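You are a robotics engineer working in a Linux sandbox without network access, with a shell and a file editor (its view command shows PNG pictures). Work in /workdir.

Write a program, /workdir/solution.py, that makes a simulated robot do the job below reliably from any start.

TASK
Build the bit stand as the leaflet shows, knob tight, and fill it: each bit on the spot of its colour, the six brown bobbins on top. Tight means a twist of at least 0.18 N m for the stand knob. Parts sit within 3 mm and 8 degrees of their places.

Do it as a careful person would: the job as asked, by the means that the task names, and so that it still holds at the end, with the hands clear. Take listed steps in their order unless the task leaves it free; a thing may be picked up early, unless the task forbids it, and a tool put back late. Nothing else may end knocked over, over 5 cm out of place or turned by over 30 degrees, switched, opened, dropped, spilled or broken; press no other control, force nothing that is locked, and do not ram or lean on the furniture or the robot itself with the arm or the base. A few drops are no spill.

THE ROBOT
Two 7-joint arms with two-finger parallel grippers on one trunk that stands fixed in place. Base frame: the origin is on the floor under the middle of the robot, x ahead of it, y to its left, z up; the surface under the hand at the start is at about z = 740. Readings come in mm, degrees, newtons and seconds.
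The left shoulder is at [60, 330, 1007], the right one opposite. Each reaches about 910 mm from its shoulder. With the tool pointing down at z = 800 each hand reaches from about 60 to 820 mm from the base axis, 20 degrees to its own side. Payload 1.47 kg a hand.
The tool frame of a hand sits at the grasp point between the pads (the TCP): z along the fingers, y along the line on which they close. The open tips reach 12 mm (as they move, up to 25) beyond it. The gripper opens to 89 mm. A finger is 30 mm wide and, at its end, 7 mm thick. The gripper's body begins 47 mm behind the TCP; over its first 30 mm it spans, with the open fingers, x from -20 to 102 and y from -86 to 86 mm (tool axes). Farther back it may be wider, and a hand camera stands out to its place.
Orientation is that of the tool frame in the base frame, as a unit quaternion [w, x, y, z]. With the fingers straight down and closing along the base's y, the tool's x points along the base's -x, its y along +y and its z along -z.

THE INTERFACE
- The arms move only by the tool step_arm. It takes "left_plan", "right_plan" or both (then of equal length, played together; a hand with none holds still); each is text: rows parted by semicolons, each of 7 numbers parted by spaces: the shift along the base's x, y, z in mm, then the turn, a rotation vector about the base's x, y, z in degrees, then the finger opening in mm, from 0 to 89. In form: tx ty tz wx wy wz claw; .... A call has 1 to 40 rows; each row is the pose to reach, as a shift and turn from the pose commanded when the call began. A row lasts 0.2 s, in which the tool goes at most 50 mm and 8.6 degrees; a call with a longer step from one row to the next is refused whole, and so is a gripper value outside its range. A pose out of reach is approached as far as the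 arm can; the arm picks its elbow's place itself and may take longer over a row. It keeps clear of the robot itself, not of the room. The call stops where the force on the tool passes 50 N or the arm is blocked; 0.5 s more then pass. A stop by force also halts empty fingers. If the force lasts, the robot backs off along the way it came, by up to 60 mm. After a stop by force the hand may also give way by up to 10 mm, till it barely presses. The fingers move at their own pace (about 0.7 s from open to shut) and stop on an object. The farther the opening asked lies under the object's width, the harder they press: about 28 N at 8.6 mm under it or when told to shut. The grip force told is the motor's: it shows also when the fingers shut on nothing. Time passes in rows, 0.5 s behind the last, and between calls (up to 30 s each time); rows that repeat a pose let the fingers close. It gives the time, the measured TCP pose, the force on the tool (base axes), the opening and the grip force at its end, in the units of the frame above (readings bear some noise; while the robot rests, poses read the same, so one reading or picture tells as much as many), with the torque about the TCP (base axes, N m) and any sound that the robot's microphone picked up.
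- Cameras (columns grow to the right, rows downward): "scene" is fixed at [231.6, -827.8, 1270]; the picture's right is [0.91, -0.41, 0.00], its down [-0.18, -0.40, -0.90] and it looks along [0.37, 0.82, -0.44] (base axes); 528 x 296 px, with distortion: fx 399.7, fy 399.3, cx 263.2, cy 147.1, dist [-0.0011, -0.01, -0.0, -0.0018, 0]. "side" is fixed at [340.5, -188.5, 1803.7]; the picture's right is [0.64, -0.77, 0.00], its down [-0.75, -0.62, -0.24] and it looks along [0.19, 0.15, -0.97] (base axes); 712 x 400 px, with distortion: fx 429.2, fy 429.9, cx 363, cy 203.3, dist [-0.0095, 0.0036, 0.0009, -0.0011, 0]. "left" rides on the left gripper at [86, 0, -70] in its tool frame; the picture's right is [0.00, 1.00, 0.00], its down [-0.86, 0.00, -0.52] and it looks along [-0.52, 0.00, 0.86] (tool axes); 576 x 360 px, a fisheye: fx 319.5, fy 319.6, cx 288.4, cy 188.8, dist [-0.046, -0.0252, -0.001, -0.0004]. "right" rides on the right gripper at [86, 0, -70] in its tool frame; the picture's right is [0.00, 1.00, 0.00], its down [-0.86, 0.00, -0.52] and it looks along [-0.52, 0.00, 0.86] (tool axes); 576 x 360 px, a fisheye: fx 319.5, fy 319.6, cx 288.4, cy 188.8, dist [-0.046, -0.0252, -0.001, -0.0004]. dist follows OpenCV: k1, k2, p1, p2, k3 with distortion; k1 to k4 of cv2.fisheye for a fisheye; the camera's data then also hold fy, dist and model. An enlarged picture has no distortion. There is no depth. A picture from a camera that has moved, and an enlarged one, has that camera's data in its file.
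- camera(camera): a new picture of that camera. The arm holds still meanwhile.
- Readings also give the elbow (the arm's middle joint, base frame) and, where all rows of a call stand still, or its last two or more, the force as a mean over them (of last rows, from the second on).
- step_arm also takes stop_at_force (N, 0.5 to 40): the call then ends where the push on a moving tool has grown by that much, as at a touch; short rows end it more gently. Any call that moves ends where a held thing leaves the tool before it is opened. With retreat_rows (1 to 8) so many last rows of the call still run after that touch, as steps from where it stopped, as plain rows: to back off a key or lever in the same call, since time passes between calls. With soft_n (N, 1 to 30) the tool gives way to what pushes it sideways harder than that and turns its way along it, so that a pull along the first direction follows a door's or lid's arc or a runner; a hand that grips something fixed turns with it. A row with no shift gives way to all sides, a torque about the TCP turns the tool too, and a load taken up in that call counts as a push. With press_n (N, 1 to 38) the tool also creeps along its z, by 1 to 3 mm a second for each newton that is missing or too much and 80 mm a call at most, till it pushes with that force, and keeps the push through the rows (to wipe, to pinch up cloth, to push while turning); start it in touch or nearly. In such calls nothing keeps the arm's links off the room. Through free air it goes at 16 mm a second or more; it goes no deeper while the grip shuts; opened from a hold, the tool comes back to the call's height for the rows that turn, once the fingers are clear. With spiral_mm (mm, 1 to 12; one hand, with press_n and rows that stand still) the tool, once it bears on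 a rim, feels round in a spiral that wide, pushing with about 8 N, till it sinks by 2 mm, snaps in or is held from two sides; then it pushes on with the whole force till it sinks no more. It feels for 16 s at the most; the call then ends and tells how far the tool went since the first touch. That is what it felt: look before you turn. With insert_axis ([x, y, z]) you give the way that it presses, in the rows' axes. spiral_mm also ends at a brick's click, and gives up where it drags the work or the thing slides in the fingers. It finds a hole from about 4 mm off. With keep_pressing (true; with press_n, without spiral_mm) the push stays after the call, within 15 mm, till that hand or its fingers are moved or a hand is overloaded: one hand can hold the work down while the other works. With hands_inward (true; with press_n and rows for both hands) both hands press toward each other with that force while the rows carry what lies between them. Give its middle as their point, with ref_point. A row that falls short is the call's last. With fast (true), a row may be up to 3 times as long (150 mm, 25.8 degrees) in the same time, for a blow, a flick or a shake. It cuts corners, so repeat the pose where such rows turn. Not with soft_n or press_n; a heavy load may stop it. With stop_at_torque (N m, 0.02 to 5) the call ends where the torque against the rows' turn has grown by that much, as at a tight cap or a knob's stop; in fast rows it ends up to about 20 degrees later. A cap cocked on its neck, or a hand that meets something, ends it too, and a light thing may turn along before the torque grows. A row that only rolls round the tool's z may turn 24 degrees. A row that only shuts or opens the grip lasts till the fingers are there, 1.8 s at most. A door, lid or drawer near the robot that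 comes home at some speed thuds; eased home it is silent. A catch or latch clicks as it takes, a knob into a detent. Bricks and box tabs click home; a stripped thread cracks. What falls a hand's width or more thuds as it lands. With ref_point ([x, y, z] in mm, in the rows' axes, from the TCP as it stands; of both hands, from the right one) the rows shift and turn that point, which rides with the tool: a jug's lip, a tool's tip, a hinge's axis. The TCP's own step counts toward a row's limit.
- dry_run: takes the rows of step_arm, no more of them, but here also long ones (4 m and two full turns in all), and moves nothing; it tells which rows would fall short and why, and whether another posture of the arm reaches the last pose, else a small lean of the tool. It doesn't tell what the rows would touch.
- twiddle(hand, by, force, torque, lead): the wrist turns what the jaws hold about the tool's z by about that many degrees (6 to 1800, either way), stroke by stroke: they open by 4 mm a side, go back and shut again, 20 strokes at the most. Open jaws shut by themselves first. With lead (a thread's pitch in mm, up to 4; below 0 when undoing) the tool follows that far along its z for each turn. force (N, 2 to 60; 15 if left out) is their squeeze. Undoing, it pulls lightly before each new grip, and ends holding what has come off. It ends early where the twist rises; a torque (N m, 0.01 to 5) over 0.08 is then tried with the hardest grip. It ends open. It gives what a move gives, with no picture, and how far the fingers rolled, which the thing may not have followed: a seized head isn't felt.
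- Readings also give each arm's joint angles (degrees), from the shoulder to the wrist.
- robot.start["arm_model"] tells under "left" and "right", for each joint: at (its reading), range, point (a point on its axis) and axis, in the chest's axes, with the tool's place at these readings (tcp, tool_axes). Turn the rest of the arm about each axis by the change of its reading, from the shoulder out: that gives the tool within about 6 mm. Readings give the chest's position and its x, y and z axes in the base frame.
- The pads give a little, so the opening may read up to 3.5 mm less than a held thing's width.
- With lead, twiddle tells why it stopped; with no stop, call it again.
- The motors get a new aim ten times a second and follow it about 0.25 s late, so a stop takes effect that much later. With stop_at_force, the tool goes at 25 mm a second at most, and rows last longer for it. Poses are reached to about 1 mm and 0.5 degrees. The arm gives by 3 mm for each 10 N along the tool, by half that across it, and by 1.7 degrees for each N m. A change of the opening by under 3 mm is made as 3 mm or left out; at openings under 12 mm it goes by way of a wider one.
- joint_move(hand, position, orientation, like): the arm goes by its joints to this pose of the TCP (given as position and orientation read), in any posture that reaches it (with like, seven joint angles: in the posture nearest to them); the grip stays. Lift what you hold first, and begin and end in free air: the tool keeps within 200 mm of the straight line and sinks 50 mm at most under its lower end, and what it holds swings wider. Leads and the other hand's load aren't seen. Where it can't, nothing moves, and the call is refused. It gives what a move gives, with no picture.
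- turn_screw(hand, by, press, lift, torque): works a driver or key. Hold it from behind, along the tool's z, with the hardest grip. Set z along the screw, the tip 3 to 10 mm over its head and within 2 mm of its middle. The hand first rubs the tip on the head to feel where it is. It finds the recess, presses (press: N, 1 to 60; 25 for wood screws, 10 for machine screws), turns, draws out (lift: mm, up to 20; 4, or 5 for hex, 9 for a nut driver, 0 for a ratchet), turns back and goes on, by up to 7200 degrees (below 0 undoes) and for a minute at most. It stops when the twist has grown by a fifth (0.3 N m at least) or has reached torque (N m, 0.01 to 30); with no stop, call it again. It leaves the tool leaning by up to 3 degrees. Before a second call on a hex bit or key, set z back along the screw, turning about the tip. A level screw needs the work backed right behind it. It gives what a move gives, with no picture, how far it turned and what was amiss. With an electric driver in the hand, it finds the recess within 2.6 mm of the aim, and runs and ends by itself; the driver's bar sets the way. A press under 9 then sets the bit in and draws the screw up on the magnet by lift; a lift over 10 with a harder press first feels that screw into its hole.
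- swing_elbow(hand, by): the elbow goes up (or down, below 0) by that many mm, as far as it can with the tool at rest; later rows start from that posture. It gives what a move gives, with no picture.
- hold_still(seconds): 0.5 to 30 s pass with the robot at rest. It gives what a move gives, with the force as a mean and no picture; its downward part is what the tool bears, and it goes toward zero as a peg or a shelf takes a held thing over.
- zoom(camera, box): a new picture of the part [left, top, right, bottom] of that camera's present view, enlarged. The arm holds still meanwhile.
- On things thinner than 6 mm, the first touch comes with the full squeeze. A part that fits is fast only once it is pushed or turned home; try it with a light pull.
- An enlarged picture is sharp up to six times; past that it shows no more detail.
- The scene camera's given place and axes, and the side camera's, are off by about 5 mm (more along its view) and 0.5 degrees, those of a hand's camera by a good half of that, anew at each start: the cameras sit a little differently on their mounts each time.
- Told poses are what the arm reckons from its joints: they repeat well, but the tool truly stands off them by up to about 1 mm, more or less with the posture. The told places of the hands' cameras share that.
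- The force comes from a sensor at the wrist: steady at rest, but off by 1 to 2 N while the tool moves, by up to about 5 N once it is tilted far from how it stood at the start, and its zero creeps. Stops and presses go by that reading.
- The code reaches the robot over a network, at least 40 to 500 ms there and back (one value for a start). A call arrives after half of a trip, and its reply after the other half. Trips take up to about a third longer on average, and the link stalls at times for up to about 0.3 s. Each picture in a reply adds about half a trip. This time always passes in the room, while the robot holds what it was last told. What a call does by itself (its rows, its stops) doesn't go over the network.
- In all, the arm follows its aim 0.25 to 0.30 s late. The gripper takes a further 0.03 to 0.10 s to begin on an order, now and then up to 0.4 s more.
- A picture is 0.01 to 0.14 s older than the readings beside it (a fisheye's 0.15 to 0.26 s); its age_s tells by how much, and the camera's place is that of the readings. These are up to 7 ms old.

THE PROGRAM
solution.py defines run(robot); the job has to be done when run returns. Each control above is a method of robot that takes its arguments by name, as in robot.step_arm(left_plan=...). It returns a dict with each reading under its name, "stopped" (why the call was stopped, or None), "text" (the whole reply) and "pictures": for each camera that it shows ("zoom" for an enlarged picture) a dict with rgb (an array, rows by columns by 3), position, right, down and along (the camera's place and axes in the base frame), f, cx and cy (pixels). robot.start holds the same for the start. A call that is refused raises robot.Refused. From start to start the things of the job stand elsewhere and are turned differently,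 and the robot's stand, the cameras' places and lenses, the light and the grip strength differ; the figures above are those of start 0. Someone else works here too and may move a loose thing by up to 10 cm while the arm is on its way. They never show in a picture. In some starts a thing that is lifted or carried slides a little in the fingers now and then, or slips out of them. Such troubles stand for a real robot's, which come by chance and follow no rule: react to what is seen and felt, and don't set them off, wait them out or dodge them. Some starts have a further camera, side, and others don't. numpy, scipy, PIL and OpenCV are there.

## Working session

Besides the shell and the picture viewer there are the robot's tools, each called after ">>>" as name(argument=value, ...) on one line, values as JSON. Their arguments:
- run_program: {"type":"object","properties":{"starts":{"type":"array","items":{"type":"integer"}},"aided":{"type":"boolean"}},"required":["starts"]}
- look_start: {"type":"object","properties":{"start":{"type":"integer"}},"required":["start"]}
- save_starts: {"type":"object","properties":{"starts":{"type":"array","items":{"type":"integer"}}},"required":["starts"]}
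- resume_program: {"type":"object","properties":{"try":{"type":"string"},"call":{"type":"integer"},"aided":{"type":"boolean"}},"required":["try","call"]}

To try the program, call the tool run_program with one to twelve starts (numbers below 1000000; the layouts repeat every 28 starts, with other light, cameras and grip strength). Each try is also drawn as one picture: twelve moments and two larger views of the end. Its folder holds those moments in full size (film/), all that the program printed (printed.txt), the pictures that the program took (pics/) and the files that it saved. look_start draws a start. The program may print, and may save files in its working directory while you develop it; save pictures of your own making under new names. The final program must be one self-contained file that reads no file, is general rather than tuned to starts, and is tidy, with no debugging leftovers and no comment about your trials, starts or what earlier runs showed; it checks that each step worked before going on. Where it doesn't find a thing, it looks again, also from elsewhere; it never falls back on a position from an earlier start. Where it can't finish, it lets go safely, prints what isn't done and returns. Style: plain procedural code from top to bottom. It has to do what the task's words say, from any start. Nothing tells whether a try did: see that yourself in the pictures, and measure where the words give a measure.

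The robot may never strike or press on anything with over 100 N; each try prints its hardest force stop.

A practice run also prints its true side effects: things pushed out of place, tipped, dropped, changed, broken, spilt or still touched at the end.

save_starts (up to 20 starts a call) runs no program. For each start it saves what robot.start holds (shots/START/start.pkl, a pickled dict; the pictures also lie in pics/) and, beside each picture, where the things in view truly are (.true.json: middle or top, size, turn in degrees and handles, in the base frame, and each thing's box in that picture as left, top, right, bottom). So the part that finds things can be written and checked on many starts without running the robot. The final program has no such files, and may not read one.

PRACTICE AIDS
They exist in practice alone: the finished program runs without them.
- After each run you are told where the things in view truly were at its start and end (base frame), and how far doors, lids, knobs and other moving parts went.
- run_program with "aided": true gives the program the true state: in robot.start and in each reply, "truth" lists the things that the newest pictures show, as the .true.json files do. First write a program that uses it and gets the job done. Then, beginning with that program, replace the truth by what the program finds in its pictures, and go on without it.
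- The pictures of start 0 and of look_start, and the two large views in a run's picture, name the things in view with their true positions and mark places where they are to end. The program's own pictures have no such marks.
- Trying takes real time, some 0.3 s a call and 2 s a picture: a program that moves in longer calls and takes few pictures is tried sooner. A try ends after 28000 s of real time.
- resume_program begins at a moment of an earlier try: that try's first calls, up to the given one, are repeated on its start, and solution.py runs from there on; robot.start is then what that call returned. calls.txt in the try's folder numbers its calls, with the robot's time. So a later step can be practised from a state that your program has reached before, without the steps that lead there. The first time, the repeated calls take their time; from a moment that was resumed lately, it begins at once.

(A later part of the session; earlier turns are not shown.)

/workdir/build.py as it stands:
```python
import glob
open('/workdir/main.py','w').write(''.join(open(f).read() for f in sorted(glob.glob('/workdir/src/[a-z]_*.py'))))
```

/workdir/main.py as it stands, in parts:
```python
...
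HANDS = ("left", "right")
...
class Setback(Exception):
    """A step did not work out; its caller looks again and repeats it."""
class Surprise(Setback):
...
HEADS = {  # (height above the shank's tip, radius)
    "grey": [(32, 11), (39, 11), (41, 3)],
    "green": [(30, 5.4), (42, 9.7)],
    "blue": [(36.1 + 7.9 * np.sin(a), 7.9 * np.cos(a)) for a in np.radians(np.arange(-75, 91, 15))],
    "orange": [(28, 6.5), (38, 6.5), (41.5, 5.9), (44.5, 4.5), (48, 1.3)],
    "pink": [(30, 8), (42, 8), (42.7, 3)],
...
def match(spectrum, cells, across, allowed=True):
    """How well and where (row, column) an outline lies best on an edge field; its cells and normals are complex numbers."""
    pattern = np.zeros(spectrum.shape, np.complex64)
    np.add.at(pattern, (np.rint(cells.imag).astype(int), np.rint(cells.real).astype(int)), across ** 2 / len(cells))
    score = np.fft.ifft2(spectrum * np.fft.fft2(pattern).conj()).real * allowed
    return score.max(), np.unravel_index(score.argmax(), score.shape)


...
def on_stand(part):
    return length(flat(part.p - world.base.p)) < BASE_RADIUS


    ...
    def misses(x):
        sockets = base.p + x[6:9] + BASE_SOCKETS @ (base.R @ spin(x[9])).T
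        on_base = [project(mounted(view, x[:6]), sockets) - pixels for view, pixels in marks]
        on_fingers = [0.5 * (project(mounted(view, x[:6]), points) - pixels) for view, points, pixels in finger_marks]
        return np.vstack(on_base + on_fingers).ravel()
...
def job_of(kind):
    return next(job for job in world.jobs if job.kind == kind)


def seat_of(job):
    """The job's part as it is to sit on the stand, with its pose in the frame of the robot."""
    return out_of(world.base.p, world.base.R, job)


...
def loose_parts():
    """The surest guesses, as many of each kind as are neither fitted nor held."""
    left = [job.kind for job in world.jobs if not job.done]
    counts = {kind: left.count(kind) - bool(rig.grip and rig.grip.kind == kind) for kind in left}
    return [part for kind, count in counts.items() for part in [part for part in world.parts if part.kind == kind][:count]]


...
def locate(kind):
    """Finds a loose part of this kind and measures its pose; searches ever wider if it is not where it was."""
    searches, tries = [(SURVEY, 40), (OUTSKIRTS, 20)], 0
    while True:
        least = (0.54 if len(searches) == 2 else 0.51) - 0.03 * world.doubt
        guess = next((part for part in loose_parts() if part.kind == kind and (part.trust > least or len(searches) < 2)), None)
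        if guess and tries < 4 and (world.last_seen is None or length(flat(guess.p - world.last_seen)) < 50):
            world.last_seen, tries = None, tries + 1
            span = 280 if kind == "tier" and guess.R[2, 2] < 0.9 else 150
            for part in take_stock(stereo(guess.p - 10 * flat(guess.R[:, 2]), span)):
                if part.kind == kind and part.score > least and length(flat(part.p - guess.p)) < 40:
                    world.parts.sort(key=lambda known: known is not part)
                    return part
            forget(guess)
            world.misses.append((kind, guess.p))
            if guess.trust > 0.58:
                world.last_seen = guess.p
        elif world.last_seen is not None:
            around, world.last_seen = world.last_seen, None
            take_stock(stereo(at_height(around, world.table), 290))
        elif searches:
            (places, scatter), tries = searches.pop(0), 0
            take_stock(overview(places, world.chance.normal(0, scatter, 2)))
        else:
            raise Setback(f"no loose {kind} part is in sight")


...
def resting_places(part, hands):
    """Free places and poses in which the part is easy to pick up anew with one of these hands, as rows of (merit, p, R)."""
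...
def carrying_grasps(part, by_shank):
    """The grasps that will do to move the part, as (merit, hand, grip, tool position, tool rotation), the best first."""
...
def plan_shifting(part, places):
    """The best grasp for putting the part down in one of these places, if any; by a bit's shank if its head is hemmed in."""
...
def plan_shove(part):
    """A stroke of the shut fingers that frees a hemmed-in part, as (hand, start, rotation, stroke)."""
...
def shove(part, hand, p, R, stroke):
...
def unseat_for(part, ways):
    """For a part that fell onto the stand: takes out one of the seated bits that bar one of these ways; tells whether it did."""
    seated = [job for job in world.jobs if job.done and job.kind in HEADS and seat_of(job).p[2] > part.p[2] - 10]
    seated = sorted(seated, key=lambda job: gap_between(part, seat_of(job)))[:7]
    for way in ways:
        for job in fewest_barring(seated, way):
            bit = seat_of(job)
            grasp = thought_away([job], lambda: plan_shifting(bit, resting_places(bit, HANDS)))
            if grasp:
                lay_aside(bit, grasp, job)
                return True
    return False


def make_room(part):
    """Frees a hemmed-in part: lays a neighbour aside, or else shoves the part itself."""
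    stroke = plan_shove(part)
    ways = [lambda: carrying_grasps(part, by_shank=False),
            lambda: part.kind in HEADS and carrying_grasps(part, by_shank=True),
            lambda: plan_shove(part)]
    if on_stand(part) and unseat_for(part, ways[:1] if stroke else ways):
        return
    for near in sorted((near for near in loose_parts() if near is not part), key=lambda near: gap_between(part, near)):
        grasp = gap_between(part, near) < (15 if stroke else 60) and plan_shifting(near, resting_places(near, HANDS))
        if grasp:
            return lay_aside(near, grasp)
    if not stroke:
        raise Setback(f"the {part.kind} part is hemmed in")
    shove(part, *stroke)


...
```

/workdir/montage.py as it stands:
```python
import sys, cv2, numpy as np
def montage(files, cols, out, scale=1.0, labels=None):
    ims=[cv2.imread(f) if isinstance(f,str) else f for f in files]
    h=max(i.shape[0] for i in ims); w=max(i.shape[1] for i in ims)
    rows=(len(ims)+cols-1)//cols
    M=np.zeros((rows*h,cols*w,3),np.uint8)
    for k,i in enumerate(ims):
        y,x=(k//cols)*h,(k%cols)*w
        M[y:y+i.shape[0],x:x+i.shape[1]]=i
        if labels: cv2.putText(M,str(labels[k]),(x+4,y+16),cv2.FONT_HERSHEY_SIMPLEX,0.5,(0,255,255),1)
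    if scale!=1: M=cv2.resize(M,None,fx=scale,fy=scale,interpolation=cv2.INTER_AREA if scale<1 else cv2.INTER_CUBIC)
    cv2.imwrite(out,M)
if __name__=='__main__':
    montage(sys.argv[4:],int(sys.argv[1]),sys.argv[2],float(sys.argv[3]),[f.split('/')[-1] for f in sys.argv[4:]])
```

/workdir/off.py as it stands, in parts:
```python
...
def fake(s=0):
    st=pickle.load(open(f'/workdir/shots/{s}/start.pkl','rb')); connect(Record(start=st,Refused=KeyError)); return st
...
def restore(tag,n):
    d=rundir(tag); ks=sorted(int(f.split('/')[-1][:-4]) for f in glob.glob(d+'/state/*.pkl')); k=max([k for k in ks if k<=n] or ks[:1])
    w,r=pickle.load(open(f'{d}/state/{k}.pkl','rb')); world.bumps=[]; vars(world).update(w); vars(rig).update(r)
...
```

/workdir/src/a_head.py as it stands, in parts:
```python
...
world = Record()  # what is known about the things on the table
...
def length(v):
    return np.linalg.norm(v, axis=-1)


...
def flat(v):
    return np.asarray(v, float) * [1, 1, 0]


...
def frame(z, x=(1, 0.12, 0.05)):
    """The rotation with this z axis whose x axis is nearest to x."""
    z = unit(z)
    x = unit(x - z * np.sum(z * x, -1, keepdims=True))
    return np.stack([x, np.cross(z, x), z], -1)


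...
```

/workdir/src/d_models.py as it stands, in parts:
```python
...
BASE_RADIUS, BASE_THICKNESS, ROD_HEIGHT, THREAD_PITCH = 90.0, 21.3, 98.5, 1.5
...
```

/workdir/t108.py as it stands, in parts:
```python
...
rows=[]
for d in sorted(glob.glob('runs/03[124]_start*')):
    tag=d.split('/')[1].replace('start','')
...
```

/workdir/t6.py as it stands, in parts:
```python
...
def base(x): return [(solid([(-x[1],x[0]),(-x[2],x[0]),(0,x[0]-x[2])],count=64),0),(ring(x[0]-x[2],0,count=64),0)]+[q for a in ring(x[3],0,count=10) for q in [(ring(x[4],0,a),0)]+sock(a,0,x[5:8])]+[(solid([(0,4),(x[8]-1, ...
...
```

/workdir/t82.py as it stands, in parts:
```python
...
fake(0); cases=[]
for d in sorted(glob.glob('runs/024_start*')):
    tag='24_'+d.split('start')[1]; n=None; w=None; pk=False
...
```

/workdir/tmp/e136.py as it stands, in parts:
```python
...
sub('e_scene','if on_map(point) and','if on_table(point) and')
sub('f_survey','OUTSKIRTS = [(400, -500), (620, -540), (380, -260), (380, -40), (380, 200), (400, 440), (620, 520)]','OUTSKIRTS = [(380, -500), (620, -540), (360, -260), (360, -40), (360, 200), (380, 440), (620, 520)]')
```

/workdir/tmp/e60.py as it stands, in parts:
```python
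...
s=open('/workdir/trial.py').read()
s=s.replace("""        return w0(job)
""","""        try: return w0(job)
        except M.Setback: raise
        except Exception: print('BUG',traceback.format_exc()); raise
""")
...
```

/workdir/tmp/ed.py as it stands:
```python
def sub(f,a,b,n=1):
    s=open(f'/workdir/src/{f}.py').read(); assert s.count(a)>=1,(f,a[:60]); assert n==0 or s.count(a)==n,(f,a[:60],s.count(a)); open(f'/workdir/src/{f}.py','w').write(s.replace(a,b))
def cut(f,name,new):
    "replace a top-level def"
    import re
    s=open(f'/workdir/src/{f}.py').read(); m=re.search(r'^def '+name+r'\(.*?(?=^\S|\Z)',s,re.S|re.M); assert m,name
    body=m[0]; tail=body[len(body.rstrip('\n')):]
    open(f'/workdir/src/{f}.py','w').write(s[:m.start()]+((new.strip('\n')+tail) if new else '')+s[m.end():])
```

View /workdir/tmp/m.png

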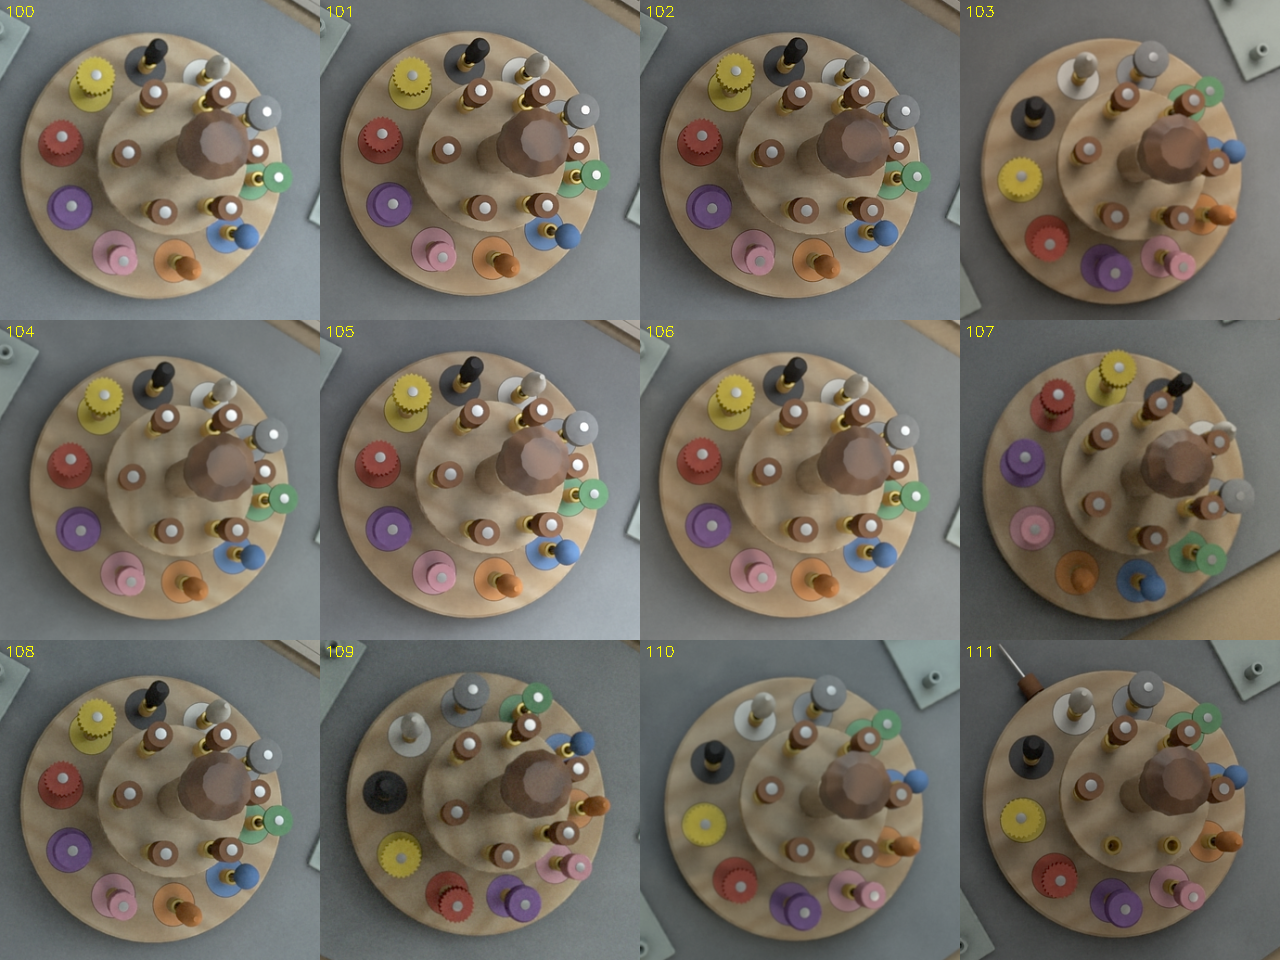

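View /workdir/runs/035_start111/film.png

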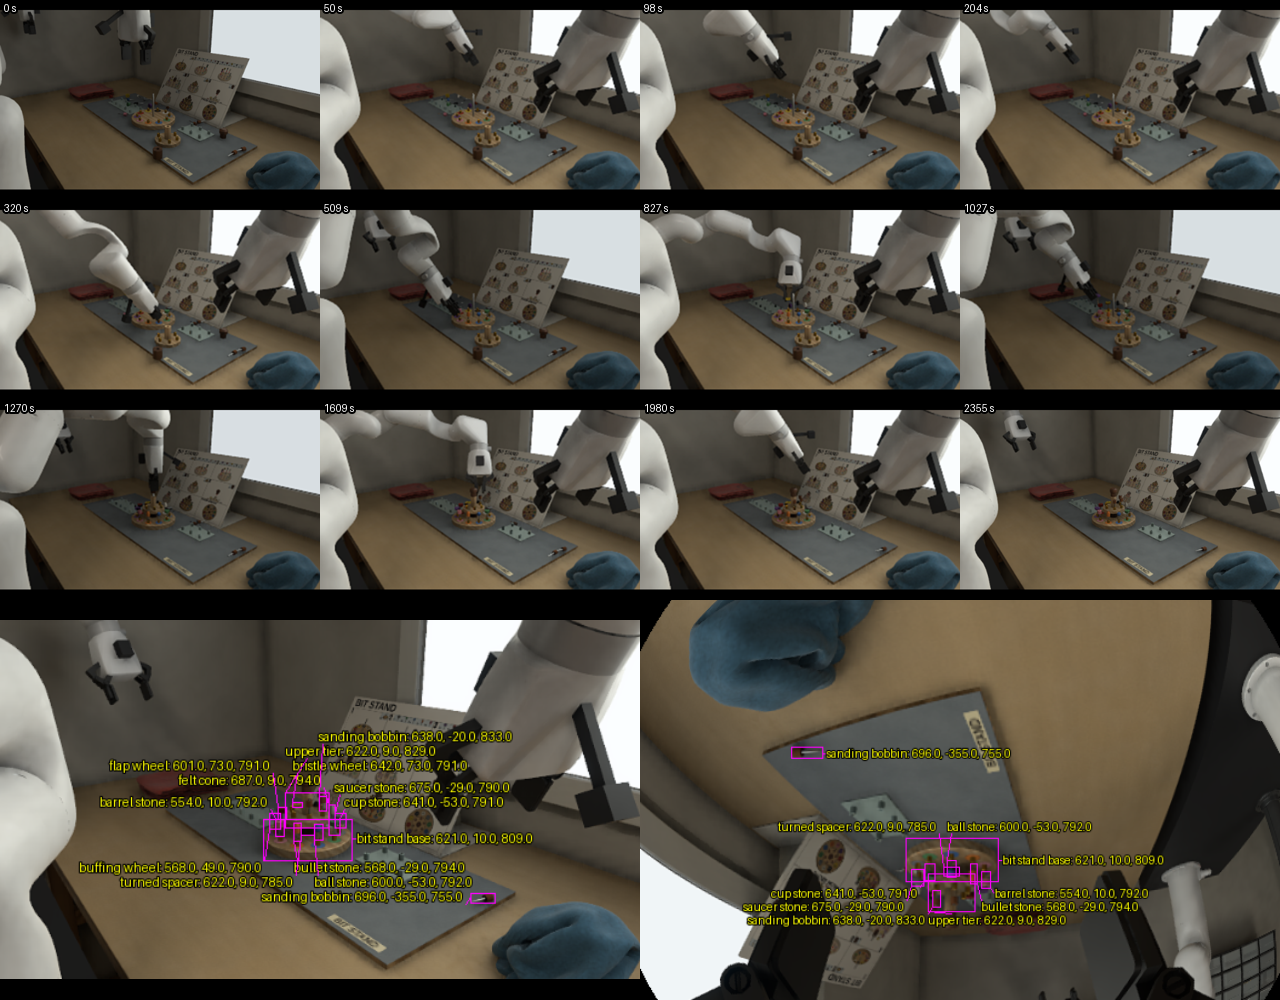

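```bash
cd /workdir; grep -E "^===|plan_|stock|shove" runs/031_start83/log.txt | grep -A400 "=== brown" | cut -c1-230 | sed -E 's/ +/ /g' | head -60; ls runs | grep -E "_start(27|55|83|111)$"
```

```text
=== brown bobbin call 776 t1619 real 2090 cpu 85
 stock 0.3s brown79@759,81,756/-0.1 brown74@722,25,758/0.2
 plan_fitting 0.4s <kind=brown p=[758.82 81.13 755.54] R=[ 0.83 0.56 -0.05] score=0.79> [[left, right], None]
 plan_shifting 0.3s [left, <kind=brown p=[-11. 0. 20.] R=[0.87 0. 0.5 ] lean=-120 touch=[0. 0. 0.]>, [759.43 81.54 778.35], z[ 0.38 0.25 -0.89]]
=== brown bobbin call 800 t1672 real 2132 cpu 87
 stock 0.3s brown59@561,-140,757/-0.3
 plan_fitting 0.4s <kind=brown p=[ 560.76 -139.5 756.95] R=[ 0.19 -0.93 -0.32] score=0.59> [[left, right], None]
 plan_shifting 0.8s [left, <kind=brown p=[-6. 0. 18.5] R=[0.87 0. 0.5 ] lean=-120 touch=[0. 0. 0.]>, [ 561.21 -141.74 776.26], z[ 0.04 -0.19 -0.98]]
 plan_fitting 0.6s <kind=brown p=[ 563.74 -138.58 755.22] R=[ 0.17 -0.99 0.01] score=0.59> [[left, right], [right, <kind=brown p=[-11. 0. 20.] R=[-0.42 0. -0.91] lean=25 touch=[0. 0. 0.]>, [ 566.01 -151.77 773.72], z[-0
=== brown bobbin call 849 t1772 real 2217 cpu 90
 stock 0.5s brown81@752,-123,755/-0.0 brown72@727,-125,755/0.0
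 plan_fitting 0.5s <kind=brown p=[ 752.4 -123.19 755.28] R=[-0.97 0.25 -0.01] score=0.81> [[left, right], None]
 plan_shifting 0.7s [right, <kind=brown p=[ 9. 0. 20.] R=[ 0.97 0. -0.26] lean=-75 touch=[0. 0. 0.]>, [ 755.55 -124.01 776.97], z[ 0.26 -0.07 -0.96]]
=== brown bobbin call 874 t1826 real 2263 cpu 93
 stock 0.3s brown78@565,-139,755/0.0
 plan_fitting 0.7s <kind=brown p=[ 564.71 -139.38 755.22] R=[-0.76 0.65 0. ] score=0.78> [[left, right], [left, <kind=brown p=[-11. 0. 20.] R=[-0.5 0. -0.87] lean=30 touch=[0. 0. 0.]>, [ 555.74 -131.76 774.78], z[ 0.
 plan_fitting 0.9s <kind=brown p=[ 568.88 -136.87 755.22] R=[-0.76 0.65 0.01] score=0.78> [[left, right], [left, <kind=brown p=[-11. 0. 20.] R=[-0.5 0. -0.87] lean=30 touch=[0. 0. 0.]>, [ 560.02 -129.35 774.87], z[ 0.
=== brown bobbin call 922 t1914 real 2345 cpu 96
 stock 0.5s brown73@709,-358,755/0.0 brown67@668,-354,755/0.0
 plan_fitting 0.4s <kind=brown p=[ 708.85 -358.33 755.25] R=[ 0.96 -0.26 0.01] score=0.73> [[left, right], None]
 plan_shifting 0.5s [right, <kind=brown p=[-6. 0. 20.] R=[1. 0. 0.] lean=-90 touch=[0. 0. 0.]>, [ 714.48 -359.88 775.3 ], z[ 0.01 -0. -1. ]]
=== brown bobbin call 947 t1969 real 2392 cpu 99
 stock 0.3s brown78@563,-259,755/-0.0
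 plan_fitting 0.8s <kind=brown p=[ 562.96 -259.1 755.23] R=[-0.48 0.88 -0. ] score=0.78> [[left, right], [right, <kind=brown p=[-11. 0. 20.] R=[-0.42 0. -0.91] lean=25 touch=[0. 0. 0.]>, [ 556.41 -247.23 773.6 ], z[ 0
=== brown bobbin call 987 t2038 real 2461 cpu 101
 stock 0.4s brown76@721,24,755/0.0
 plan_fitting 0.6s <kind=brown p=[721.09 24.18 755.36] R=[-0.99 -0.14 0.02] score=0.76> [[right, left], None]
 plan_shifting 1.3s None
 plan_shove 0.5s None
=== brown bobbin call 994 t2049 real 2473 cpu 103
 stock 0.4s brown76@721,24,755/0.0
 plan_fitting 0.6s <kind=brown p=[721.23 24.22 755.27] R=[-0.99 -0.14 0.01] score=0.76> [[right, left], None]
 plan_shifting 1.0s None
 plan_shove 0.8s None
=== brown bobbin call 1000 t2059 real 2485 cpu 107
 stock 0.4s brown74@722,24,756/-0.1
 plan_fitting 0.5s <kind=brown p=[721.63 24.29 755.59] R=[-0.99 -0.15 -0.06] score=0.74> [[right, left], None]
 plan_shifting 1.0s [right, <kind=brown p=[-27.35 0. 15.08] R=[-0.97 0. -0.26] lean=75 touch=[ -0. -0. -19.]>, [742.14 30.28 778.38], z[ 0.33 -0.08 -0.94]]
=== brown bobbin call 1025 t2116 real 2532 cpu 109
 stock 0.4s brown74@565,-139,755/-0.0
 plan_fitting 0.9s <kind=brown p=[ 565.2 -138.81 755.33] R=[-0.94 -0.35 -0.02] score=0.74> [[right, left], [right, <kind=brown p=[-11. 0. 20.] R=[-0.57 0. -0.82] lean=35 touch=[0. 0. 0.]>, [ 555.39 -142.44 775.61], z[ 0
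=== brown bobbin call 1066 t2186 real 2600 cpu 112
 stock 0.4s brown70@727,-125,756/0.1
 plan_fitting 0.7s <kind=brown p=[ 726.84 -125.04 756.08] R=[-0.05 -0.99 0.15] score=0.70> [[left, right], [right, <kind=brown p=[-13. 0. 20.] R=[-0.42 0. -0.91] lean=25 touch=[0. 0. 0.]>, [ 728.98 -134.69 777.79], z[-0
 plan_fitting 0.7s <kind=brown p=[ 727.09 -124.65 756.08] R=[-0.03 -1. 0. ] score=0.70> [[left, right], [right, <kind=brown p=[-13. 0. 20.] R=[-0.5 0. -0.87] lean=30 touch=[0. 0. 0.]>, [ 729.5 -135.5 777.18], z[-0
=== brown bobbin call 1114 t2277 real 2690 cpu 115
 stock 0.3s brown67@667,-354,756/0.1
 plan_fitting 0.4s <kind=brown p=[ 667.48 -353.66 755.91] R=[0.99 0.05 0.12] score=0.67> [[left, right], None]
 plan_shifting 0.5s [right, <kind=brown p=[-6. 0. 20.] R=[1. 0. 0.] lean=-90 touch=[0. 0. 0.]>, [ 671.1 -353.5 776.47], z[ 0.12 0.01 -0.99]]
=== brown bobbin call 1139 t2332 real 2732 cpu 117
 stock 0.4s brown78@563,-259,755/0.0
 plan_fitting 1.0s <kind=brown p=[ 563.4 -259.39 755.25] R=[-0.49 0.87 0.01] score=0.78> [[left, right], [left, <kind=brown p=[-11. 0. 20.] R=[-0.42 0. -0.91] lean=25 touch=[0. 0. 0.]>, [ 556.85 -247.78 773.78], z[ 0.
 plan_fitting 1.0s <kind=brown p=[ 567.9 -257.38 755.25] R=[-0.49 0.87 0.01] score=0.78> [[left, right], [left, <kind=brown p=[-11. 0. 20.] R=[-0.42 0. -0.91] lean=25 touch=[0. 0. 0.]>, [ 561.38 -245.73 773.77], z[ 0.
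=== review call 1186
028_start27
030_start27
030_start55
031_start83
035_start111
```

```bash
cd /workdir; sed -n 1,150p src/e_scene.py
```

```text
# ---------------------------------------------------------------- finding the mat, the racks, the leaflet and the base

CELL = 1.5  # of the map of the table
MAP = grid(310 + CELL * np.arange(400), -600 + CELL * np.arange(800), [0])[:, :, 0]
OVERHEAD = Record(eye=1e4 * UP, axes=np.diag([1.0, -1, -1]), f=1e4, centre=np.array([500, 500]), clear=np.ones((1000, 1000)))


def chroma(colour):
    return colour[..., [0, 2]] - colour[..., [1]]


def tint(view, colour):
    return chroma(colour) - rig.wood[view.hand]


def colours_at(views, points):
    """The tints seen at these points, from all views that show them."""
    return np.vstack([tint(view, sample(view.image, project(view, points[None])))[0, inside(view, project(view, points))]
                      for view in views])


def edge_field(image, blur):
    """Per pixel, the direction across the edge there as a complex number of twice its angle, of size 0 to 1."""
    slope = (cv2.Sobel(image, -1, 1, 0) + 1j * cv2.Sobel(image, -1, 0, 1)) / 8
    field = np.sum(slope ** 2, -1) / (np.sum(np.abs(slope) ** 2, -1) + 0.025 ** 2)
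    return cv2.GaussianBlur(np.dstack([field.real, field.imag]).astype(np.float32), (0, 0), blur)


def table_map(views, z, measure):
    """The mean over the views of a measure of their pictures, laid flat on the map at this height."""
    total, count = 0, 1e-6
    for view in views:
        pixels = project(view, MAP + z * UP)
        shown = inside(view, pixels, 8)[..., None]
        total, count = total + shown * measure(view, sample(cv2.blur(view.image, (3, 3)), pixels)), count + shown
    return total / count


def match(spectrum, cells, across, allowed=True):
    """How well and where (row, column) an outline lies best on an edge field; its cells and normals are complex numbers."""
    pattern = np.zeros(spectrum.shape, np.complex64)
    np.add.at(pattern, (np.rint(cells.imag).astype(int), np.rint(cells.real).astype(int)), across ** 2 / len(cells))
    score = np.fft.ifft2(spectrum * np.fft.fft2(pattern).conj()).real * allowed
    return score.max(), np.unravel_index(score.argmax(), score.shape)


def match_flat(views, shape, z, angles, allowed=True):
    """The place and turn at which the shape, seen from above at this height, lies best on edges."""
    spectrum = np.fft.fft2(table_map(views, z, lambda view, image: edge_field(image, 1.2)) @ [1, 1j])
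    points, normals = outline(OVERHEAD, shape, np.zeros(3), np.eye(3))
    cells, across = points @ [1j, 1, 0] / CELL, normals @ [1j, -1]
    matches = [match(spectrum, cells * phase, across * phase, allowed) for phase in np.exp(-1j * np.radians(angles))]
    best = np.argmax([score for score, _ in matches])
    return MAP[matches[best][1]] + z * UP, spin(angles[best])


def showing(views, points):
    return [view for view in views if inside(view, project(view, np.atleast_2d(points))).any()]


def showing_whole(views, point, radius):
    return [view for view in views if inside(view, project(view, point + ring(radius, 0, count=12))).all()]


def find_base(views, z, leeway):
    """Finds the base by its rim and spots, with its top near this height; their colours tell how it is turned."""
    p, R = match_flat(views, BASE_SHAPE[:10] + [(ring(BASE_RADIUS, -1, count=90), 0)], z, range(0, 36, 2))
    views = showing(views, p + BASE_SOCKETS)
    p, R, _ = fit(views, BASE_SHAPE, p, R, freedom((2, 2, leeway), (0, 0, 1.5)))
    seen = {i: colours_at(views, p + R @ foot + ring(11, 0)) for i, foot in enumerate(BASE_SOCKETS) if views}
    seen = {i: np.median(tints, 0) for i, tints in seen.items() if len(tints) > 8}
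    if len(seen) < 6:
        raise Setback("the base is not in sight")
    R = R @ spin(36 * np.argmin([sum(length(seen[i] - TINTS[SPOTS[i - k]]) for i in seen) for k in range(10)]))
    screens = [body for job in world.jobs if job.done for body in bodies(out_of(p, R, job))]
    p, R, score = fit(views, BASE_SHAPE, p, R, freedom((0.5, 0.5, 0), (0, 0, 0.5)), screens, scales=(1, 0.3))
    if score < 0.35:
        raise Setback("the base is not in sight")
    world.base = Record(p=p, R=R)


def find_slab(views, size, posts, z, angles):
    shape = [(slab(size, 0), 0)]
    p, R = match_flat(views, shape, z, angles)
    p, R, _ = fit(views, shape + sockets_shape(posts), p, R, freedom((1.5, 1.5, 0), (0, 0, angles[1] - angles[0])))
    return Record(p=p, R=R, size=size, posts=posts)


def find_leaflet(views):
    """The leaflet's foot is where the table beyond the mat turns paper white."""
    paper = table_map(views, world.table, lambda view, image: 1.0 * (tint(view, image) @ [-1, 1] > 0.17)[..., None])[..., 0] > 0.5
    beyond = (MAP - world.mat.p) @ world.mat.R[:, 0] > MAT_SIZE[0] / 2 + 4
    patch = cv2.morphologyEx((paper & beyond).astype(np.uint8), cv2.MORPH_OPEN, np.ones((3, 5)))
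    columns = np.flatnonzero(patch.sum(0) > 4)
    foot = MAP[patch.argmax(0)[columns], columns]
    world.leaflet = None
    if len(foot) > 100:
        foot = foot[np.abs(foot[:, 0] - np.median(foot[:, 0])) < 15]
        windows = np.abs(foot[:, 1] - MAP[0, :, 1:2]) < LEAFLET_SIZE[1] / 2
        middle = MAP[0, windows.sum(1) == windows.sum(1).max(), 1].mean()
        along = np.median(foot[len(foot) // 2:] - foot[:(len(foot) + 1) // 2], 0)
        p, R = np.array([np.median(foot[:, 0]), middle, world.table]), spin(azimuth(along) - 90) @ turn([0, LEAFLET_LEAN - 90, 0])
        p, R, _ = fit(views, [(slab(LEAFLET_SIZE, 0) + [LEAFLET_SIZE[0] / 2, 0, 0], 0)], p, R, freedom((2, 6, 0), (0, 0, 0.5)))
        world.leaflet = Record(p=p, R=R)


def find_furnishings(views):
    mat_top = world.base.p[2] - BASE_THICKNESS
    world.table = mat_top - MAT_THICKNESS
    world.mat = find_slab(views, MAT_SIZE, np.empty((0, 3)), mat_top, np.arange(-10, 10.1, 0.5))
    near = azimuth(world.mat.R[:, 0]) + np.arange(-12, 12.1, 1.5)
    world.racks = [find_slab(views, size, posts, mat_top + RACK_THICKNESS, near) for size, posts in RACKS]
    find_leaflet(views)


def ground(points):
    """The height of the table, mat, rack or base under each point."""
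    height = np.full(np.shape(points)[:-1], world.table)
    for top in [world.mat] + world.racks:
        height = np.where((np.abs((points - top.p) @ top.R[:, :2]) < np.array(top.size) / 2).all(-1), top.p[2], height)
    return np.where(length(flat(points - world.base.p)) < BASE_RADIUS, world.base.p[2], height)


def on_table(point):
    return 190 < point[0] < 910 and abs(point[1]) < 680


def behind_leaflet(points):
    if world.leaflet is None:
        return np.zeros(np.shape(points)[:-1], bool)
    local = (flat(points) - flat(world.leaflet.p)) @ world.leaflet.R
    return (local[..., 0] > 5) & (np.abs(local[..., 1]) < LEAFLET_SIZE[1] / 2 + 40)


# ---------------------------------------------------------------- finding the loose parts

TILTS = ((0, 1), (12, 10), (23, 24), (37, 24), (55, 45), (76, 72), (90, 72), (110, 72), (130, 45), (155, 18), (180, 1))
AXES = np.vstack([UP * np.cos(np.radians(tilt)) + ring(np.sin(np.radians(tilt)), 0, count=count) for tilt, count in TILTS])


def depth_below(kind, axis):
    """How far the part reaches below its waist when its axis points this way."""
    z, radius = np.vstack(PROFILES[kind]).T
    slope = np.asarray(axis)[..., 2:]
    return np.max(radius * np.sqrt(np.maximum(1 - slope ** 2, 0)) - z * slope, -1)


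def girth(kind):
```

```bash
cd /workdir; nproc; cat > t110.py <<'E'
from off import *
import sys,glob,re,os
from multiprocessing import Pool
def work(tag):
    fake(0)
    try: restore(tag,60)
    except Exception as e: return f'{tag} {e}'
    world.doubt=0; out=[f'{tag} L{int(tag.split("_")[1])%28} base {world.base.p.round()} leaflet {world.leaflet.p.round() if world.leaflet else None}']
    for part in loose_parts():
        if length(flat(part.p-world.base.p))>175: continue
        own=job_of(part.kind).step; res=[]
        for upto in sorted({-1,min(1,own),own}):
            for j in world.jobs: j.done=j.step<=upto
            keep=world.parts; world.parts=[]
            r=[]
            for sh in range(1+(part.kind in HEADS)):
                c=carrying_grasps(part,bool(sh)); r.append(f'{c[0][0]:.1f}({len(c)})' if c else '-')
            world.parts=keep; res.append('/'.join(r))
        for j in world.jobs: j.done=False
        bad=not re.match(r'\d',res[-1]) or float(res[-1].split('(')[0])<1.0
        if bad: out.append(f'    {part.kind:7s} {(part.p-world.base.p)[:2].round()} {part.R[:,2].round(1)} s{part.trust:.2f} '+'   '.join(res))
    return '\n'.join(out)
tags={}
for d in sorted(glob.glob('runs/024_start*')+glob.glob('runs/03[124]_start*')):
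    tag=d.split('/')[1].replace('start',''); tags[int(tag.split('_')[1])%28]=tag
with Pool(os.cpu_count()) as P:
    for o in P.imap(work,[tags[k] for k in sorted(tags)]): print(o,flush=True)
E
OMP_NUM_THREADS=1 OPENBLAS_NUM_THREADS=1 timeout 400 python t110.py
```

```text
2
032_56 L0 base [615. -40. 770.] leaflet [801.  -6. 740.]
    green   [101.   2.] [-0.9 -0.2  0.2] s0.83 0.6(7)/-   0.6(5)/-
    orange  [-33. 150.] [-0.7  0.6 -0.3] s0.79 0.7(14)/0.6(23)   0.7(14)/0.6(23)
    pink    [-58. 131.] [0.2 1.  0.1] s0.96 0.3(22)/0.4(16)   0.3(22)/0.4(16)
    brown   [ 14. 156.] [0.5 0.8 0. ] s0.80 0.7(19)/0.0(25)   0.7(16)/0.0(19)   0.7(16)/0.0(19)
    brown   [  26. -130.] [-0.2  1.   0. ] s0.72 0.7(8)/-   0.7(8)/-   0.7(7)/-
032_57 L1 base [577. -33. 771.] leaflet [ 785. -112.  740.]
    brown   [136.  28.] [-0.5  0.8 -0. ] s0.83 2.3(17)/1.1(35)   0.7(10)/1.1(31)   0.7(10)/1.1(31)
032_58 L2 base [620. -40. 770.] leaflet [798. -37. 740.]
    green   [-23. 136.] [ 0.  0. -1.] s0.66 -/2.0(32)   -/2.0(32)
034_87 L3 base [620. -40. 770.] leaflet [790. -44. 740.]
    black   [-23. 152.] [-0.5  0.8  0. ] s0.82 -/-1.2(8)   -/-1.2(8)
    brown   [144. -53.] [0.2 1.  0.1] s0.76 -0.1(7)/-   -0.1(7)/-   -0.1(7)/-
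034_88 L4 base [621. -38. 772.] leaflet [801. -77. 741.]
    brown   [105. -25.] [-0.6  0.8 -0. ] s0.83 0.9(7)/1.0(26)   0.9(4)/0.9(11)   0.9(2)/0.9(11)
034_89 L5 base [620.  10. 771.] leaflet [796. -11. 740.]
    brown   [151. -61.] [ 0.4  0.9 -0. ] s0.84 0.5(6)/0.1(6)   0.5(6)/0.1(6)   0.5(6)/0.1(6)
034_90 L6 base [621. -39. 770.] leaflet [801. -29. 740.]
    black   [139. -34.] [ 0.  -1.  -0.1] s0.74 0.3(10)/0.5(20)   0.3(8)/0.4(20)
    brown   [102.  32.] [-0.8 -0.6 -0. ] s0.79 1.3(6)/0.8(6)   -0.7(3)/0.8(4)   -0.7(2)/0.8(2)
    brown   [  43. -164.] [ 0.8 -0.6 -0. ] s0.55 -/-   -/-   -/-
034_91 L7 base [619. -40. 770.] leaflet [789. -38. 740.]
    pink    [ 8. 97.] [-1.   0.1  0.2] s0.86 -/-   -/-
    black   [  11. -111.] [-1. -0. -0.] s0.85 -2.3(8)/0.2(22)   -2.3(6)/0.2(4)
    brown   [100.  48.] [-1.  -0.1  0.2] s0.79 2.6(6)/-   2.6(4)/-   -2.8(2)/-
034_92 L8 base [620. -40. 771.] leaflet [798. -23. 741.]
    brown   [121. -40.] [0.3 1.  0. ] s0.83 2.3(8)/1.0(9)   -0.1(6)/0.0(9)   -0.1(6)/0.0(9)
    brown   [  5. 102.] [ 0.7 -0.7 -0. ] s0.69 -/-   -/-   -/-
    brown   [  76. -122.] [ 0.5 -0.8  0.2] s0.67 0.1(10)/-0.6(1)   0.1(8)/-0.6(1)   0.1(7)/-0.6(1)
034_93 L9 base [574.  11. 770.] leaflet [798.   5. 740.]
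    grey    [ 56. 156.] [0.5 0.9 0. ] s0.76 0.7(18)/0.8(34)   0.7(18)/0.8(34)
    brown   [  55. -148.] [-0.7  0.8 -0. ] s0.74 -1.7(15)/-   -1.7(12)/-   -1.7(12)/-
032_66 L10 base [621. -39. 771.] leaflet [799. -23. 740.]
    brown   [  24. -145.] [ 1.   0.2 -0. ] s0.74 0.8(10)/1.9(39)   0.8(10)/1.9(33)   0.8(10)/1.9(33)
034_95 L11 base [620.  10. 770.] leaflet [789.  11. 740.]
    green   [-25. 154.] [-0.6 -0.8  0.2] s0.68 0.6(16)/-   0.6(16)/-
    brown   [   2. -106.] [-0.8 -0.6 -0. ] s0.82 -1.4(4)/-   -1.4(4)/-   -1.4(4)/-
    brown   [137.  71.] [1.  0.1 0.1] s0.74 2.3(6)/-   1.6(3)/-   0.6(3)/-
034_96 L12 base [621. -40. 769.] leaflet [790. -44. 739.]
034_97 L13 base [671.  10. 771.] leaflet [841.  11. 740.]
    orange  [ 56. 121.] [-0.5 -0.8 -0.3] s0.84 -0.5(7)/2.2(34)   -0.5(7)/2.2(34)
    brown   [  16. -128.] [ 0.9 -0.3  0.2] s0.67 1.5(15)/-0.6(2)   0.3(8)/-   0.3(8)/-
034_98 L14 base [620. -40. 770.] leaflet [797. -67. 740.]
    black   [ 30. 158.] [-1.   0.  -0.1] s0.86 -/1.8(36)   -/1.8(36)
    brown   [139. -33.] [ 0.  1. -0.] s0.83 -0.4(9)/0.2(10)   -0.4(8)/0.2(10)   -0.4(8)/0.2(10)
    brown   [  26. -166.] [ 0. -1.  0.] s0.76 -0.2(5)/-   -0.2(3)/-   -0.2(3)/-
    brown   [  70. -155.] [ 0.2 -1.   0. ] s0.75 -2.2(3)/-0.7(14)   -2.2(3)/-0.7(14)   -2.2(3)/-0.7(14)
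034_99 L15 base [600. -41. 771.] leaflet [795. -36. 740.]
    brown   [  61. -152.] [0.4 0.9 0.1] s0.68 -/-   -/-   -/-
031_72 L16 base [619. -39. 770.] leaflet [792. -50. 739.]
    black   [ 56. 119.] [-0.8 -0.6  0. ] s0.84 -1.5(7)/0.4(10)   -1.5(7)/0.4(8)
    brown   [113. -32.] [-0.9  0.2 -0.4] s0.69 2.8(7)/2.2(18)   2.3(7)/2.0(18)   -0.8(1)/1.7(8)
024_17 L17 base [619. -40. 769.] leaflet [795. -34. 739.]
    brown   [   6. -122.] [-0.6 -0.8  0. ] s0.76 -1.5(15)/-   -1.5(10)/-   -1.5(10)/-
031_74 L18 base [621. -39. 769.] leaflet [800. -62. 739.]
    purple  [ 32. 165.] [-0.4 -0.9 -0. ] s0.73 -0.9(11)/0.9(28)   -0.9(7)/0.9(24)
    brown   [144.   6.] [ 0.6  0.8 -0. ] s0.81 0.5(6)/0.4(10)   0.5(5)/-1.5(4)   0.5(5)/-1.5(4)
024_19 L19 base [620.  60. 771.] leaflet [795.  -2. 740.]
024_20 L20 base [620. -40. 769.] leaflet [797. -41. 739.]
    grey    [-19. 147.] [ 1. -0. -0.] s0.80 -1.2(13)/1.1(38)   -1.2(13)/1.1(38)
    brown   [   7. -101.] [ 0.2  1.  -0. ] s0.73 0.8(7)/1.0(27)   0.8(7)/1.0(25)   0.8(2)/1.0(14)
031_77 L21 base [669. -40. 770.] leaflet [840. -29. 740.]
    purple  [122. -26.] [-0.9 -0.3  0. ] s0.79 3.1(4)/1.3(6)   0.6(2)/1.3(4)
    brown   [130.  22.] [ 0.5 -0.9 -0.1] s0.74 1.8(5)/1.6(10)   -1.0(1)/0.3(3)   -1.0(1)/0.3(3)
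031_50 L22 base [620. -40. 772.] leaflet [804. -24. 742.]
    black   [143. -47.] [ 1.  -0.   0.1] s0.82 1.8(5)/-   -0.0(4)/-
    brown   [108.  21.] [-0.8  0.6  0. ] s0.84 0.8(10)/0.4(16)   -0.9(5)/0.4(6)   -0.9(4)/0.4(6)
    brown   [  44. -132.] [ 0.8 -0.6 -0.1] s0.69 -/0.6(33)   -/0.5(27)   -/0.3(25)
031_51 L23 base [613.  66. 770.] leaflet [842.  43. 740.]
    brown   [98. 43.] [-0.9  0.4  0.2] s0.71 1.1(4)/-   -0.1(3)/-   -0.1(3)/-
031_52 L24 base [620. -39. 770.] leaflet [790. -39. 740.]
031_53 L25 base [605. -43. 771.] leaflet [790. -41. 740.]
    brown   [150. -12.] [ 0.2 -1.  -0. ] s0.70 0.9(10)/0.3(9)   0.9(10)/0.3(9)   0.9(10)/0.3(9)
031_82 L26 base [621.  10. 770.] leaflet [796.   7. 740.]
    brown   [   1. -109.] [-0.3  1.  -0. ] s0.76 1.6(13)/-1.0(7)   1.0(11)/-1.0(5)   0.4(7)/-1.0(3)
031_83 L27 base [621.  11. 770.] leaflet [788.  13. 740.]
    brown   [94. 13.] [-1.  -0.2  0.1] s0.75 -/-   -/-   -/-
    brown   [136.  71.] [0.8 0.6 0. ] s0.73 1.8(5)/-   0.5(4)/-   0.5(4)/-
    brown   [ 104. -135.] [-0.1 -1.  -0.2] s0.67 -2.0(7)/1.9(40)   -2.0(7)/1.9(32)   -2.0(7)/1.9(32)
```

```bash
cd /workdir; cat > t111.py <<'E'
from off import *
fake(0); restore('031_83',990); world.doubt=0
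print(world.base.p,BASE_RADIUS,world.leaflet.p,[(j.kind,j.done) for j in world.jobs if j.kind=='brown'])
done0=[j.done for j in world.jobs]
world.parts=[]
for dx in (-1.5,0,1.5):
  part=Record(kind='brown',p=np.array([721.2+dx,24.2,755.3]),R=frame([-0.99,-0.14,0.0]),trust=1)
  for upto in (-1,0,1,2,3,4,5):
    for j in world.jobs: j.done=j.step<=upto
    r=[]
    for sh in (0,1):
        c=carrying_grasps(part,bool(sh)); r.append(f'{c[0][0]:.1f}({len(c)}) {c[0][1]} z{c[0][4][:,2].round(2)}' if c else '-')
    t=time.time(); s=plan_shove(part) if dx==0 else None
    print(dx,upto,r,s and (s[0],s[1].round(),s[2][:,2].round(2),s[3].round()),flush=True)
E
OMP_NUM_THREADS=1 timeout 300 python t111.py; grep -n "BASE_RADIUS" src/d_models.py
```

```text
[620.13   7.24 770.  ] 90.0 [787.99  13.28 739.7 ] [('brown', True), ('brown', True), ('brown', False), ('brown', False), ('brown', False), ('brown', True)]
-1.5 -1 ['0.6(2) left z[ 0.26  0.04 -0.97]', '0.3(4) left z[ 0.5   0.07 -0.87]'] None
-1.5 0 ['0.6(2) left z[ 0.26  0.04 -0.97]', '0.3(4) left z[ 0.5   0.07 -0.87]'] None
-1.5 1 ['0.3(2) left z[ 0.26  0.04 -0.97]', '0.3(4) left z[ 0.5   0.07 -0.87]'] None
-1.5 2 ['0.3(2) left z[ 0.26  0.04 -0.97]', '0.3(4) left z[ 0.5   0.07 -0.87]'] None
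-1.5 3 ['0.3(2) left z[ 0.26  0.04 -0.97]', '-'] None
-1.5 4 ['0.3(2) left z[ 0.26  0.04 -0.97]', '-'] None
-1.5 5 ['-', '-'] None
0 -1 ['1.1(2) left z[ 0.26  0.04 -0.97]', '0.3(4) left z[ 0.5   0.07 -0.87]'] ('left', array([727.,  -0., 779.]), array([ 0.33, -0.24, -0.91]), array([ 0., 44.,  0.]))
0 0 ['1.1(2) left z[ 0.26  0.04 -0.97]', '0.3(4) left z[ 0.5   0.07 -0.87]'] ('left', array([727.,  -0., 779.]), array([ 0.33, -0.24, -0.91]), array([ 0., 44.,  0.]))
0 1 ['0.9(2) left z[ 0.26  0.04 -0.97]', '0.3(4) left z[ 0.5   0.07 -0.87]'] ('left', array([722.,  48., 778.]), array([ 0.33,  0.09, -0.94]), array([ 13., -48.,   0.]))
0 2 ['0.9(2) left z[ 0.26  0.04 -0.97]', '0.3(4) left z[ 0.5   0.07 -0.87]'] ('left', array([722.,  48., 778.]), array([ 0.33,  0.09, -0.94]), array([ 13., -48.,   0.]))
0 3 ['0.9(2) left z[ 0.26  0.04 -0.97]', '-2.2(2) left z[ 0.5   0.07 -0.87]'] ('left', array([722.,  48., 778.]), array([ 0.33,  0.09, -0.94]), array([ 13., -48.,   0.]))
0 4 ['0.9(2) left z[ 0.26  0.04 -0.97]', '-2.2(2) left z[ 0.5   0.07 -0.87]'] ('left', array([722.,  48., 778.]), array([ 0.33,  0.09, -0.94]), array([ 13., -48.,   0.]))
0 5 ['-', '-'] None
1.5 -1 ['1.5(2) left z[ 0.26  0.04 -0.97]', '0.3(4) left z[ 0.5   0.07 -0.87]'] None
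1.5 0 ['1.5(2) left z[ 0.26  0.04 -0.97]', '0.3(4) left z[ 0.5   0.07 -0.87]'] None
1.5 1 ['1.3(2) left z[ 0.26  0.04 -0.97]', '0.3(4) left z[ 0.5   0.07 -0.87]'] None
1.5 2 ['1.3(2) left z[ 0.26  0.04 -0.97]', '0.3(4) left z[ 0.5   0.07 -0.87]'] None
1.5 3 ['1.3(2) left z[ 0.26  0.04 -0.97]', '-1.7(2) left z[ 0.5   0.07 -0.87]'] None
1.5 4 ['1.3(2) left z[ 0.26  0.04 -0.97]', '-1.7(2) left z[ 0.5   0.07 -0.87]'] None
1.5 5 ['-', '-'] None
22:BASE_RADIUS, BASE_THICKNESS, ROD_HEIGHT, THREAD_PITCH = 90.0, 21.3, 98.5, 1.5
```

```bash
cd /workdir; cat > tmp/e140.py <<'E'
from ed import *
sub('f_survey','''    """Finds a loose part of this kind and measures its pose; searches ever wider if it is not where it was."""''',
'''    """Finds a loose part of this kind and measures its pose; searches ever wider if it is not where it was.
    Of several, it takes the one last handled, or else the one next to the stand, which hems that in more as it fills."""''')
sub('f_survey','''        guess = next((part for part in loose_parts() if part.kind == kind and (part.trust > least or len(searches) < 2)), None)
        if guess and tries < 4 and (world.last_seen is None or length(flat(guess.p - world.last_seen)) < 50):
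''','''        focus = world.base.p if world.last_seen is None else world.last_seen
        guesses = [part for part in loose_parts() if part.kind == kind and (part.trust > least or len(searches) < 2)]
        guess = min(guesses, key=lambda part: length(flat(part.p - focus)) if part.trust > 0.6 else np.inf, default=None)
        if guess and tries < 4 and (world.last_seen is None or length(flat(guess.p - focus)) < 50):
''')
sub('i_job','''    """For a part that fell onto the stand: takes out one of the seated bits that bar one of these ways; tells whether it did."""''',
'''    """For a part on or by the stand: takes out one of the seated bits that bar one of these ways; tells whether it did."""''')
sub('i_job','''    if not stroke:
        raise Setback(f"the {part.kind} part is hemmed in")
    shove(part, *stroke)
''','''    if stroke:
        shove(part, *stroke)
    elif on_stand(part) or not unseat_for(part, ways):
        world.misses.append((part.kind, part.p))
        raise Setback(f"the {part.kind} part is hemmed in")
''')
sub('i_job','''    """Frees a hemmed-in part: lays a neighbour aside, or else shoves the part itself."""''','''    """Frees a hemmed-in part: lays a loose or seated neighbour aside, or shoves the part itself."""''')
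E
cd tmp; python e140.py; cd ..; python build.py; awk 'length>130' main.py | wc -l; cat > t112.py <<'E'
from off import *
fake(0); restore('031_83',990); world.doubt=0
part=Record(kind='brown',p=np.array([721.2,24.2,755.3]),R=frame([-0.99,-0.14,0.0]),trust=.76)
world.parts=[part]+[q for q in world.parts if length(q.p-part.p)>15]
def la(p,grasp,job=None):
    print('lay aside',p.kind,p.p.round(),grasp[0],job and job.name)
    if job: job.done=False
M.lay_aside=la; M.shove=lambda *a: print('shove')
br=[j for j in world.jobs if j.kind=='brown']
for n in (3,4,5):
    for i,j in enumerate(sorted(br,key=lambda j:-seat_of(j).p[0])): j.done=i<n
    for k in range(4):
        t=time.time(); g=plan_shifting(part,resting_places(part,HANDS))
        if g: print(n,'grasp',g[0],g[1].touch); break
        try: make_room(part)
        except Setback as e: print(e); break
        print(round(time.time()-t,1),'s')
E
OMP_NUM_THREADS=1 timeout 200 python t112.py; head -5 runs/035_start110/calls.txt; cat zz.py seq.py | head -40
```

```text
0
lay aside brown [654.   7. 846.] left brown bobbin
6.8 s
3 grasp left [0. 0. 0.]
lay aside brown [654.   7. 846.] left brown bobbin
6.7 s
4 grasp left [0. 0. 0.]
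lay aside brown [654.   7. 846.] left brown bobbin
6.4 s
5 grasp left [0. 0. 0.]
1 5.1 s joint_move
2 8.8 s joint_move
3 10.2 s hold_still
4 10.4 s zoom
5 12.6 s step_arm
"montage of raw zoom pictures by call number: zz.py 28_46 a-b [step]"
import sys,os
from off import *
tag=sys.argv[1]; d=rundir(tag)
zs=[int(l.split()[0]) for l in open(d+'/calls.txt') if l.split()[-1]=='zoom']
fs=sorted(glob.glob(d+'/pics/*_zoom.png'),key=lambda f:int(f.split('/')[-1].split('_')[0]))
sel=[]
for r in sys.argv[2:]:
    r,*st=r.split('/'); a,b=map(int,r.split('-')); sel+=[i for i,n in enumerate(zs) if a<=n<=b][::int(st[0]) if st else 1]
print(len(zs),len(fs),len(sel))
ims=[np.clip((cv2.imread(fs[i])/255.)**.7*255,0,255).astype(np.uint8) for i in sel]
sheet(ims,int(os.environ.get('W',256)),[str(zs[i]) for i in sel])
"compact call sequence with camera places: seq.py 28_26 a-b"
import sys
from off import *
d=rundir(sys.argv[1]); a,b=map(int,sys.argv[2].split('-')); L=[l.split() for l in open(d+'/calls.txt')]; zs=[int(l[0]) for l in L if l[-1]=='zoom']
fs=sorted(glob.glob(d+'/pics/*_zoom.json'),key=lambda f:int(f.split('/')[-1].split('_')[0]))
prev=a-1
for n,f in zip(zs,fs):
    if a<=n<=b:
        j=json.load(open(f)); print(n,''.join(l[-1][0] for l in L[prev:n-1]).replace('h',''),int(j['f']),*np.round(j['position']).astype(int),end=' | '); prev=n
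```

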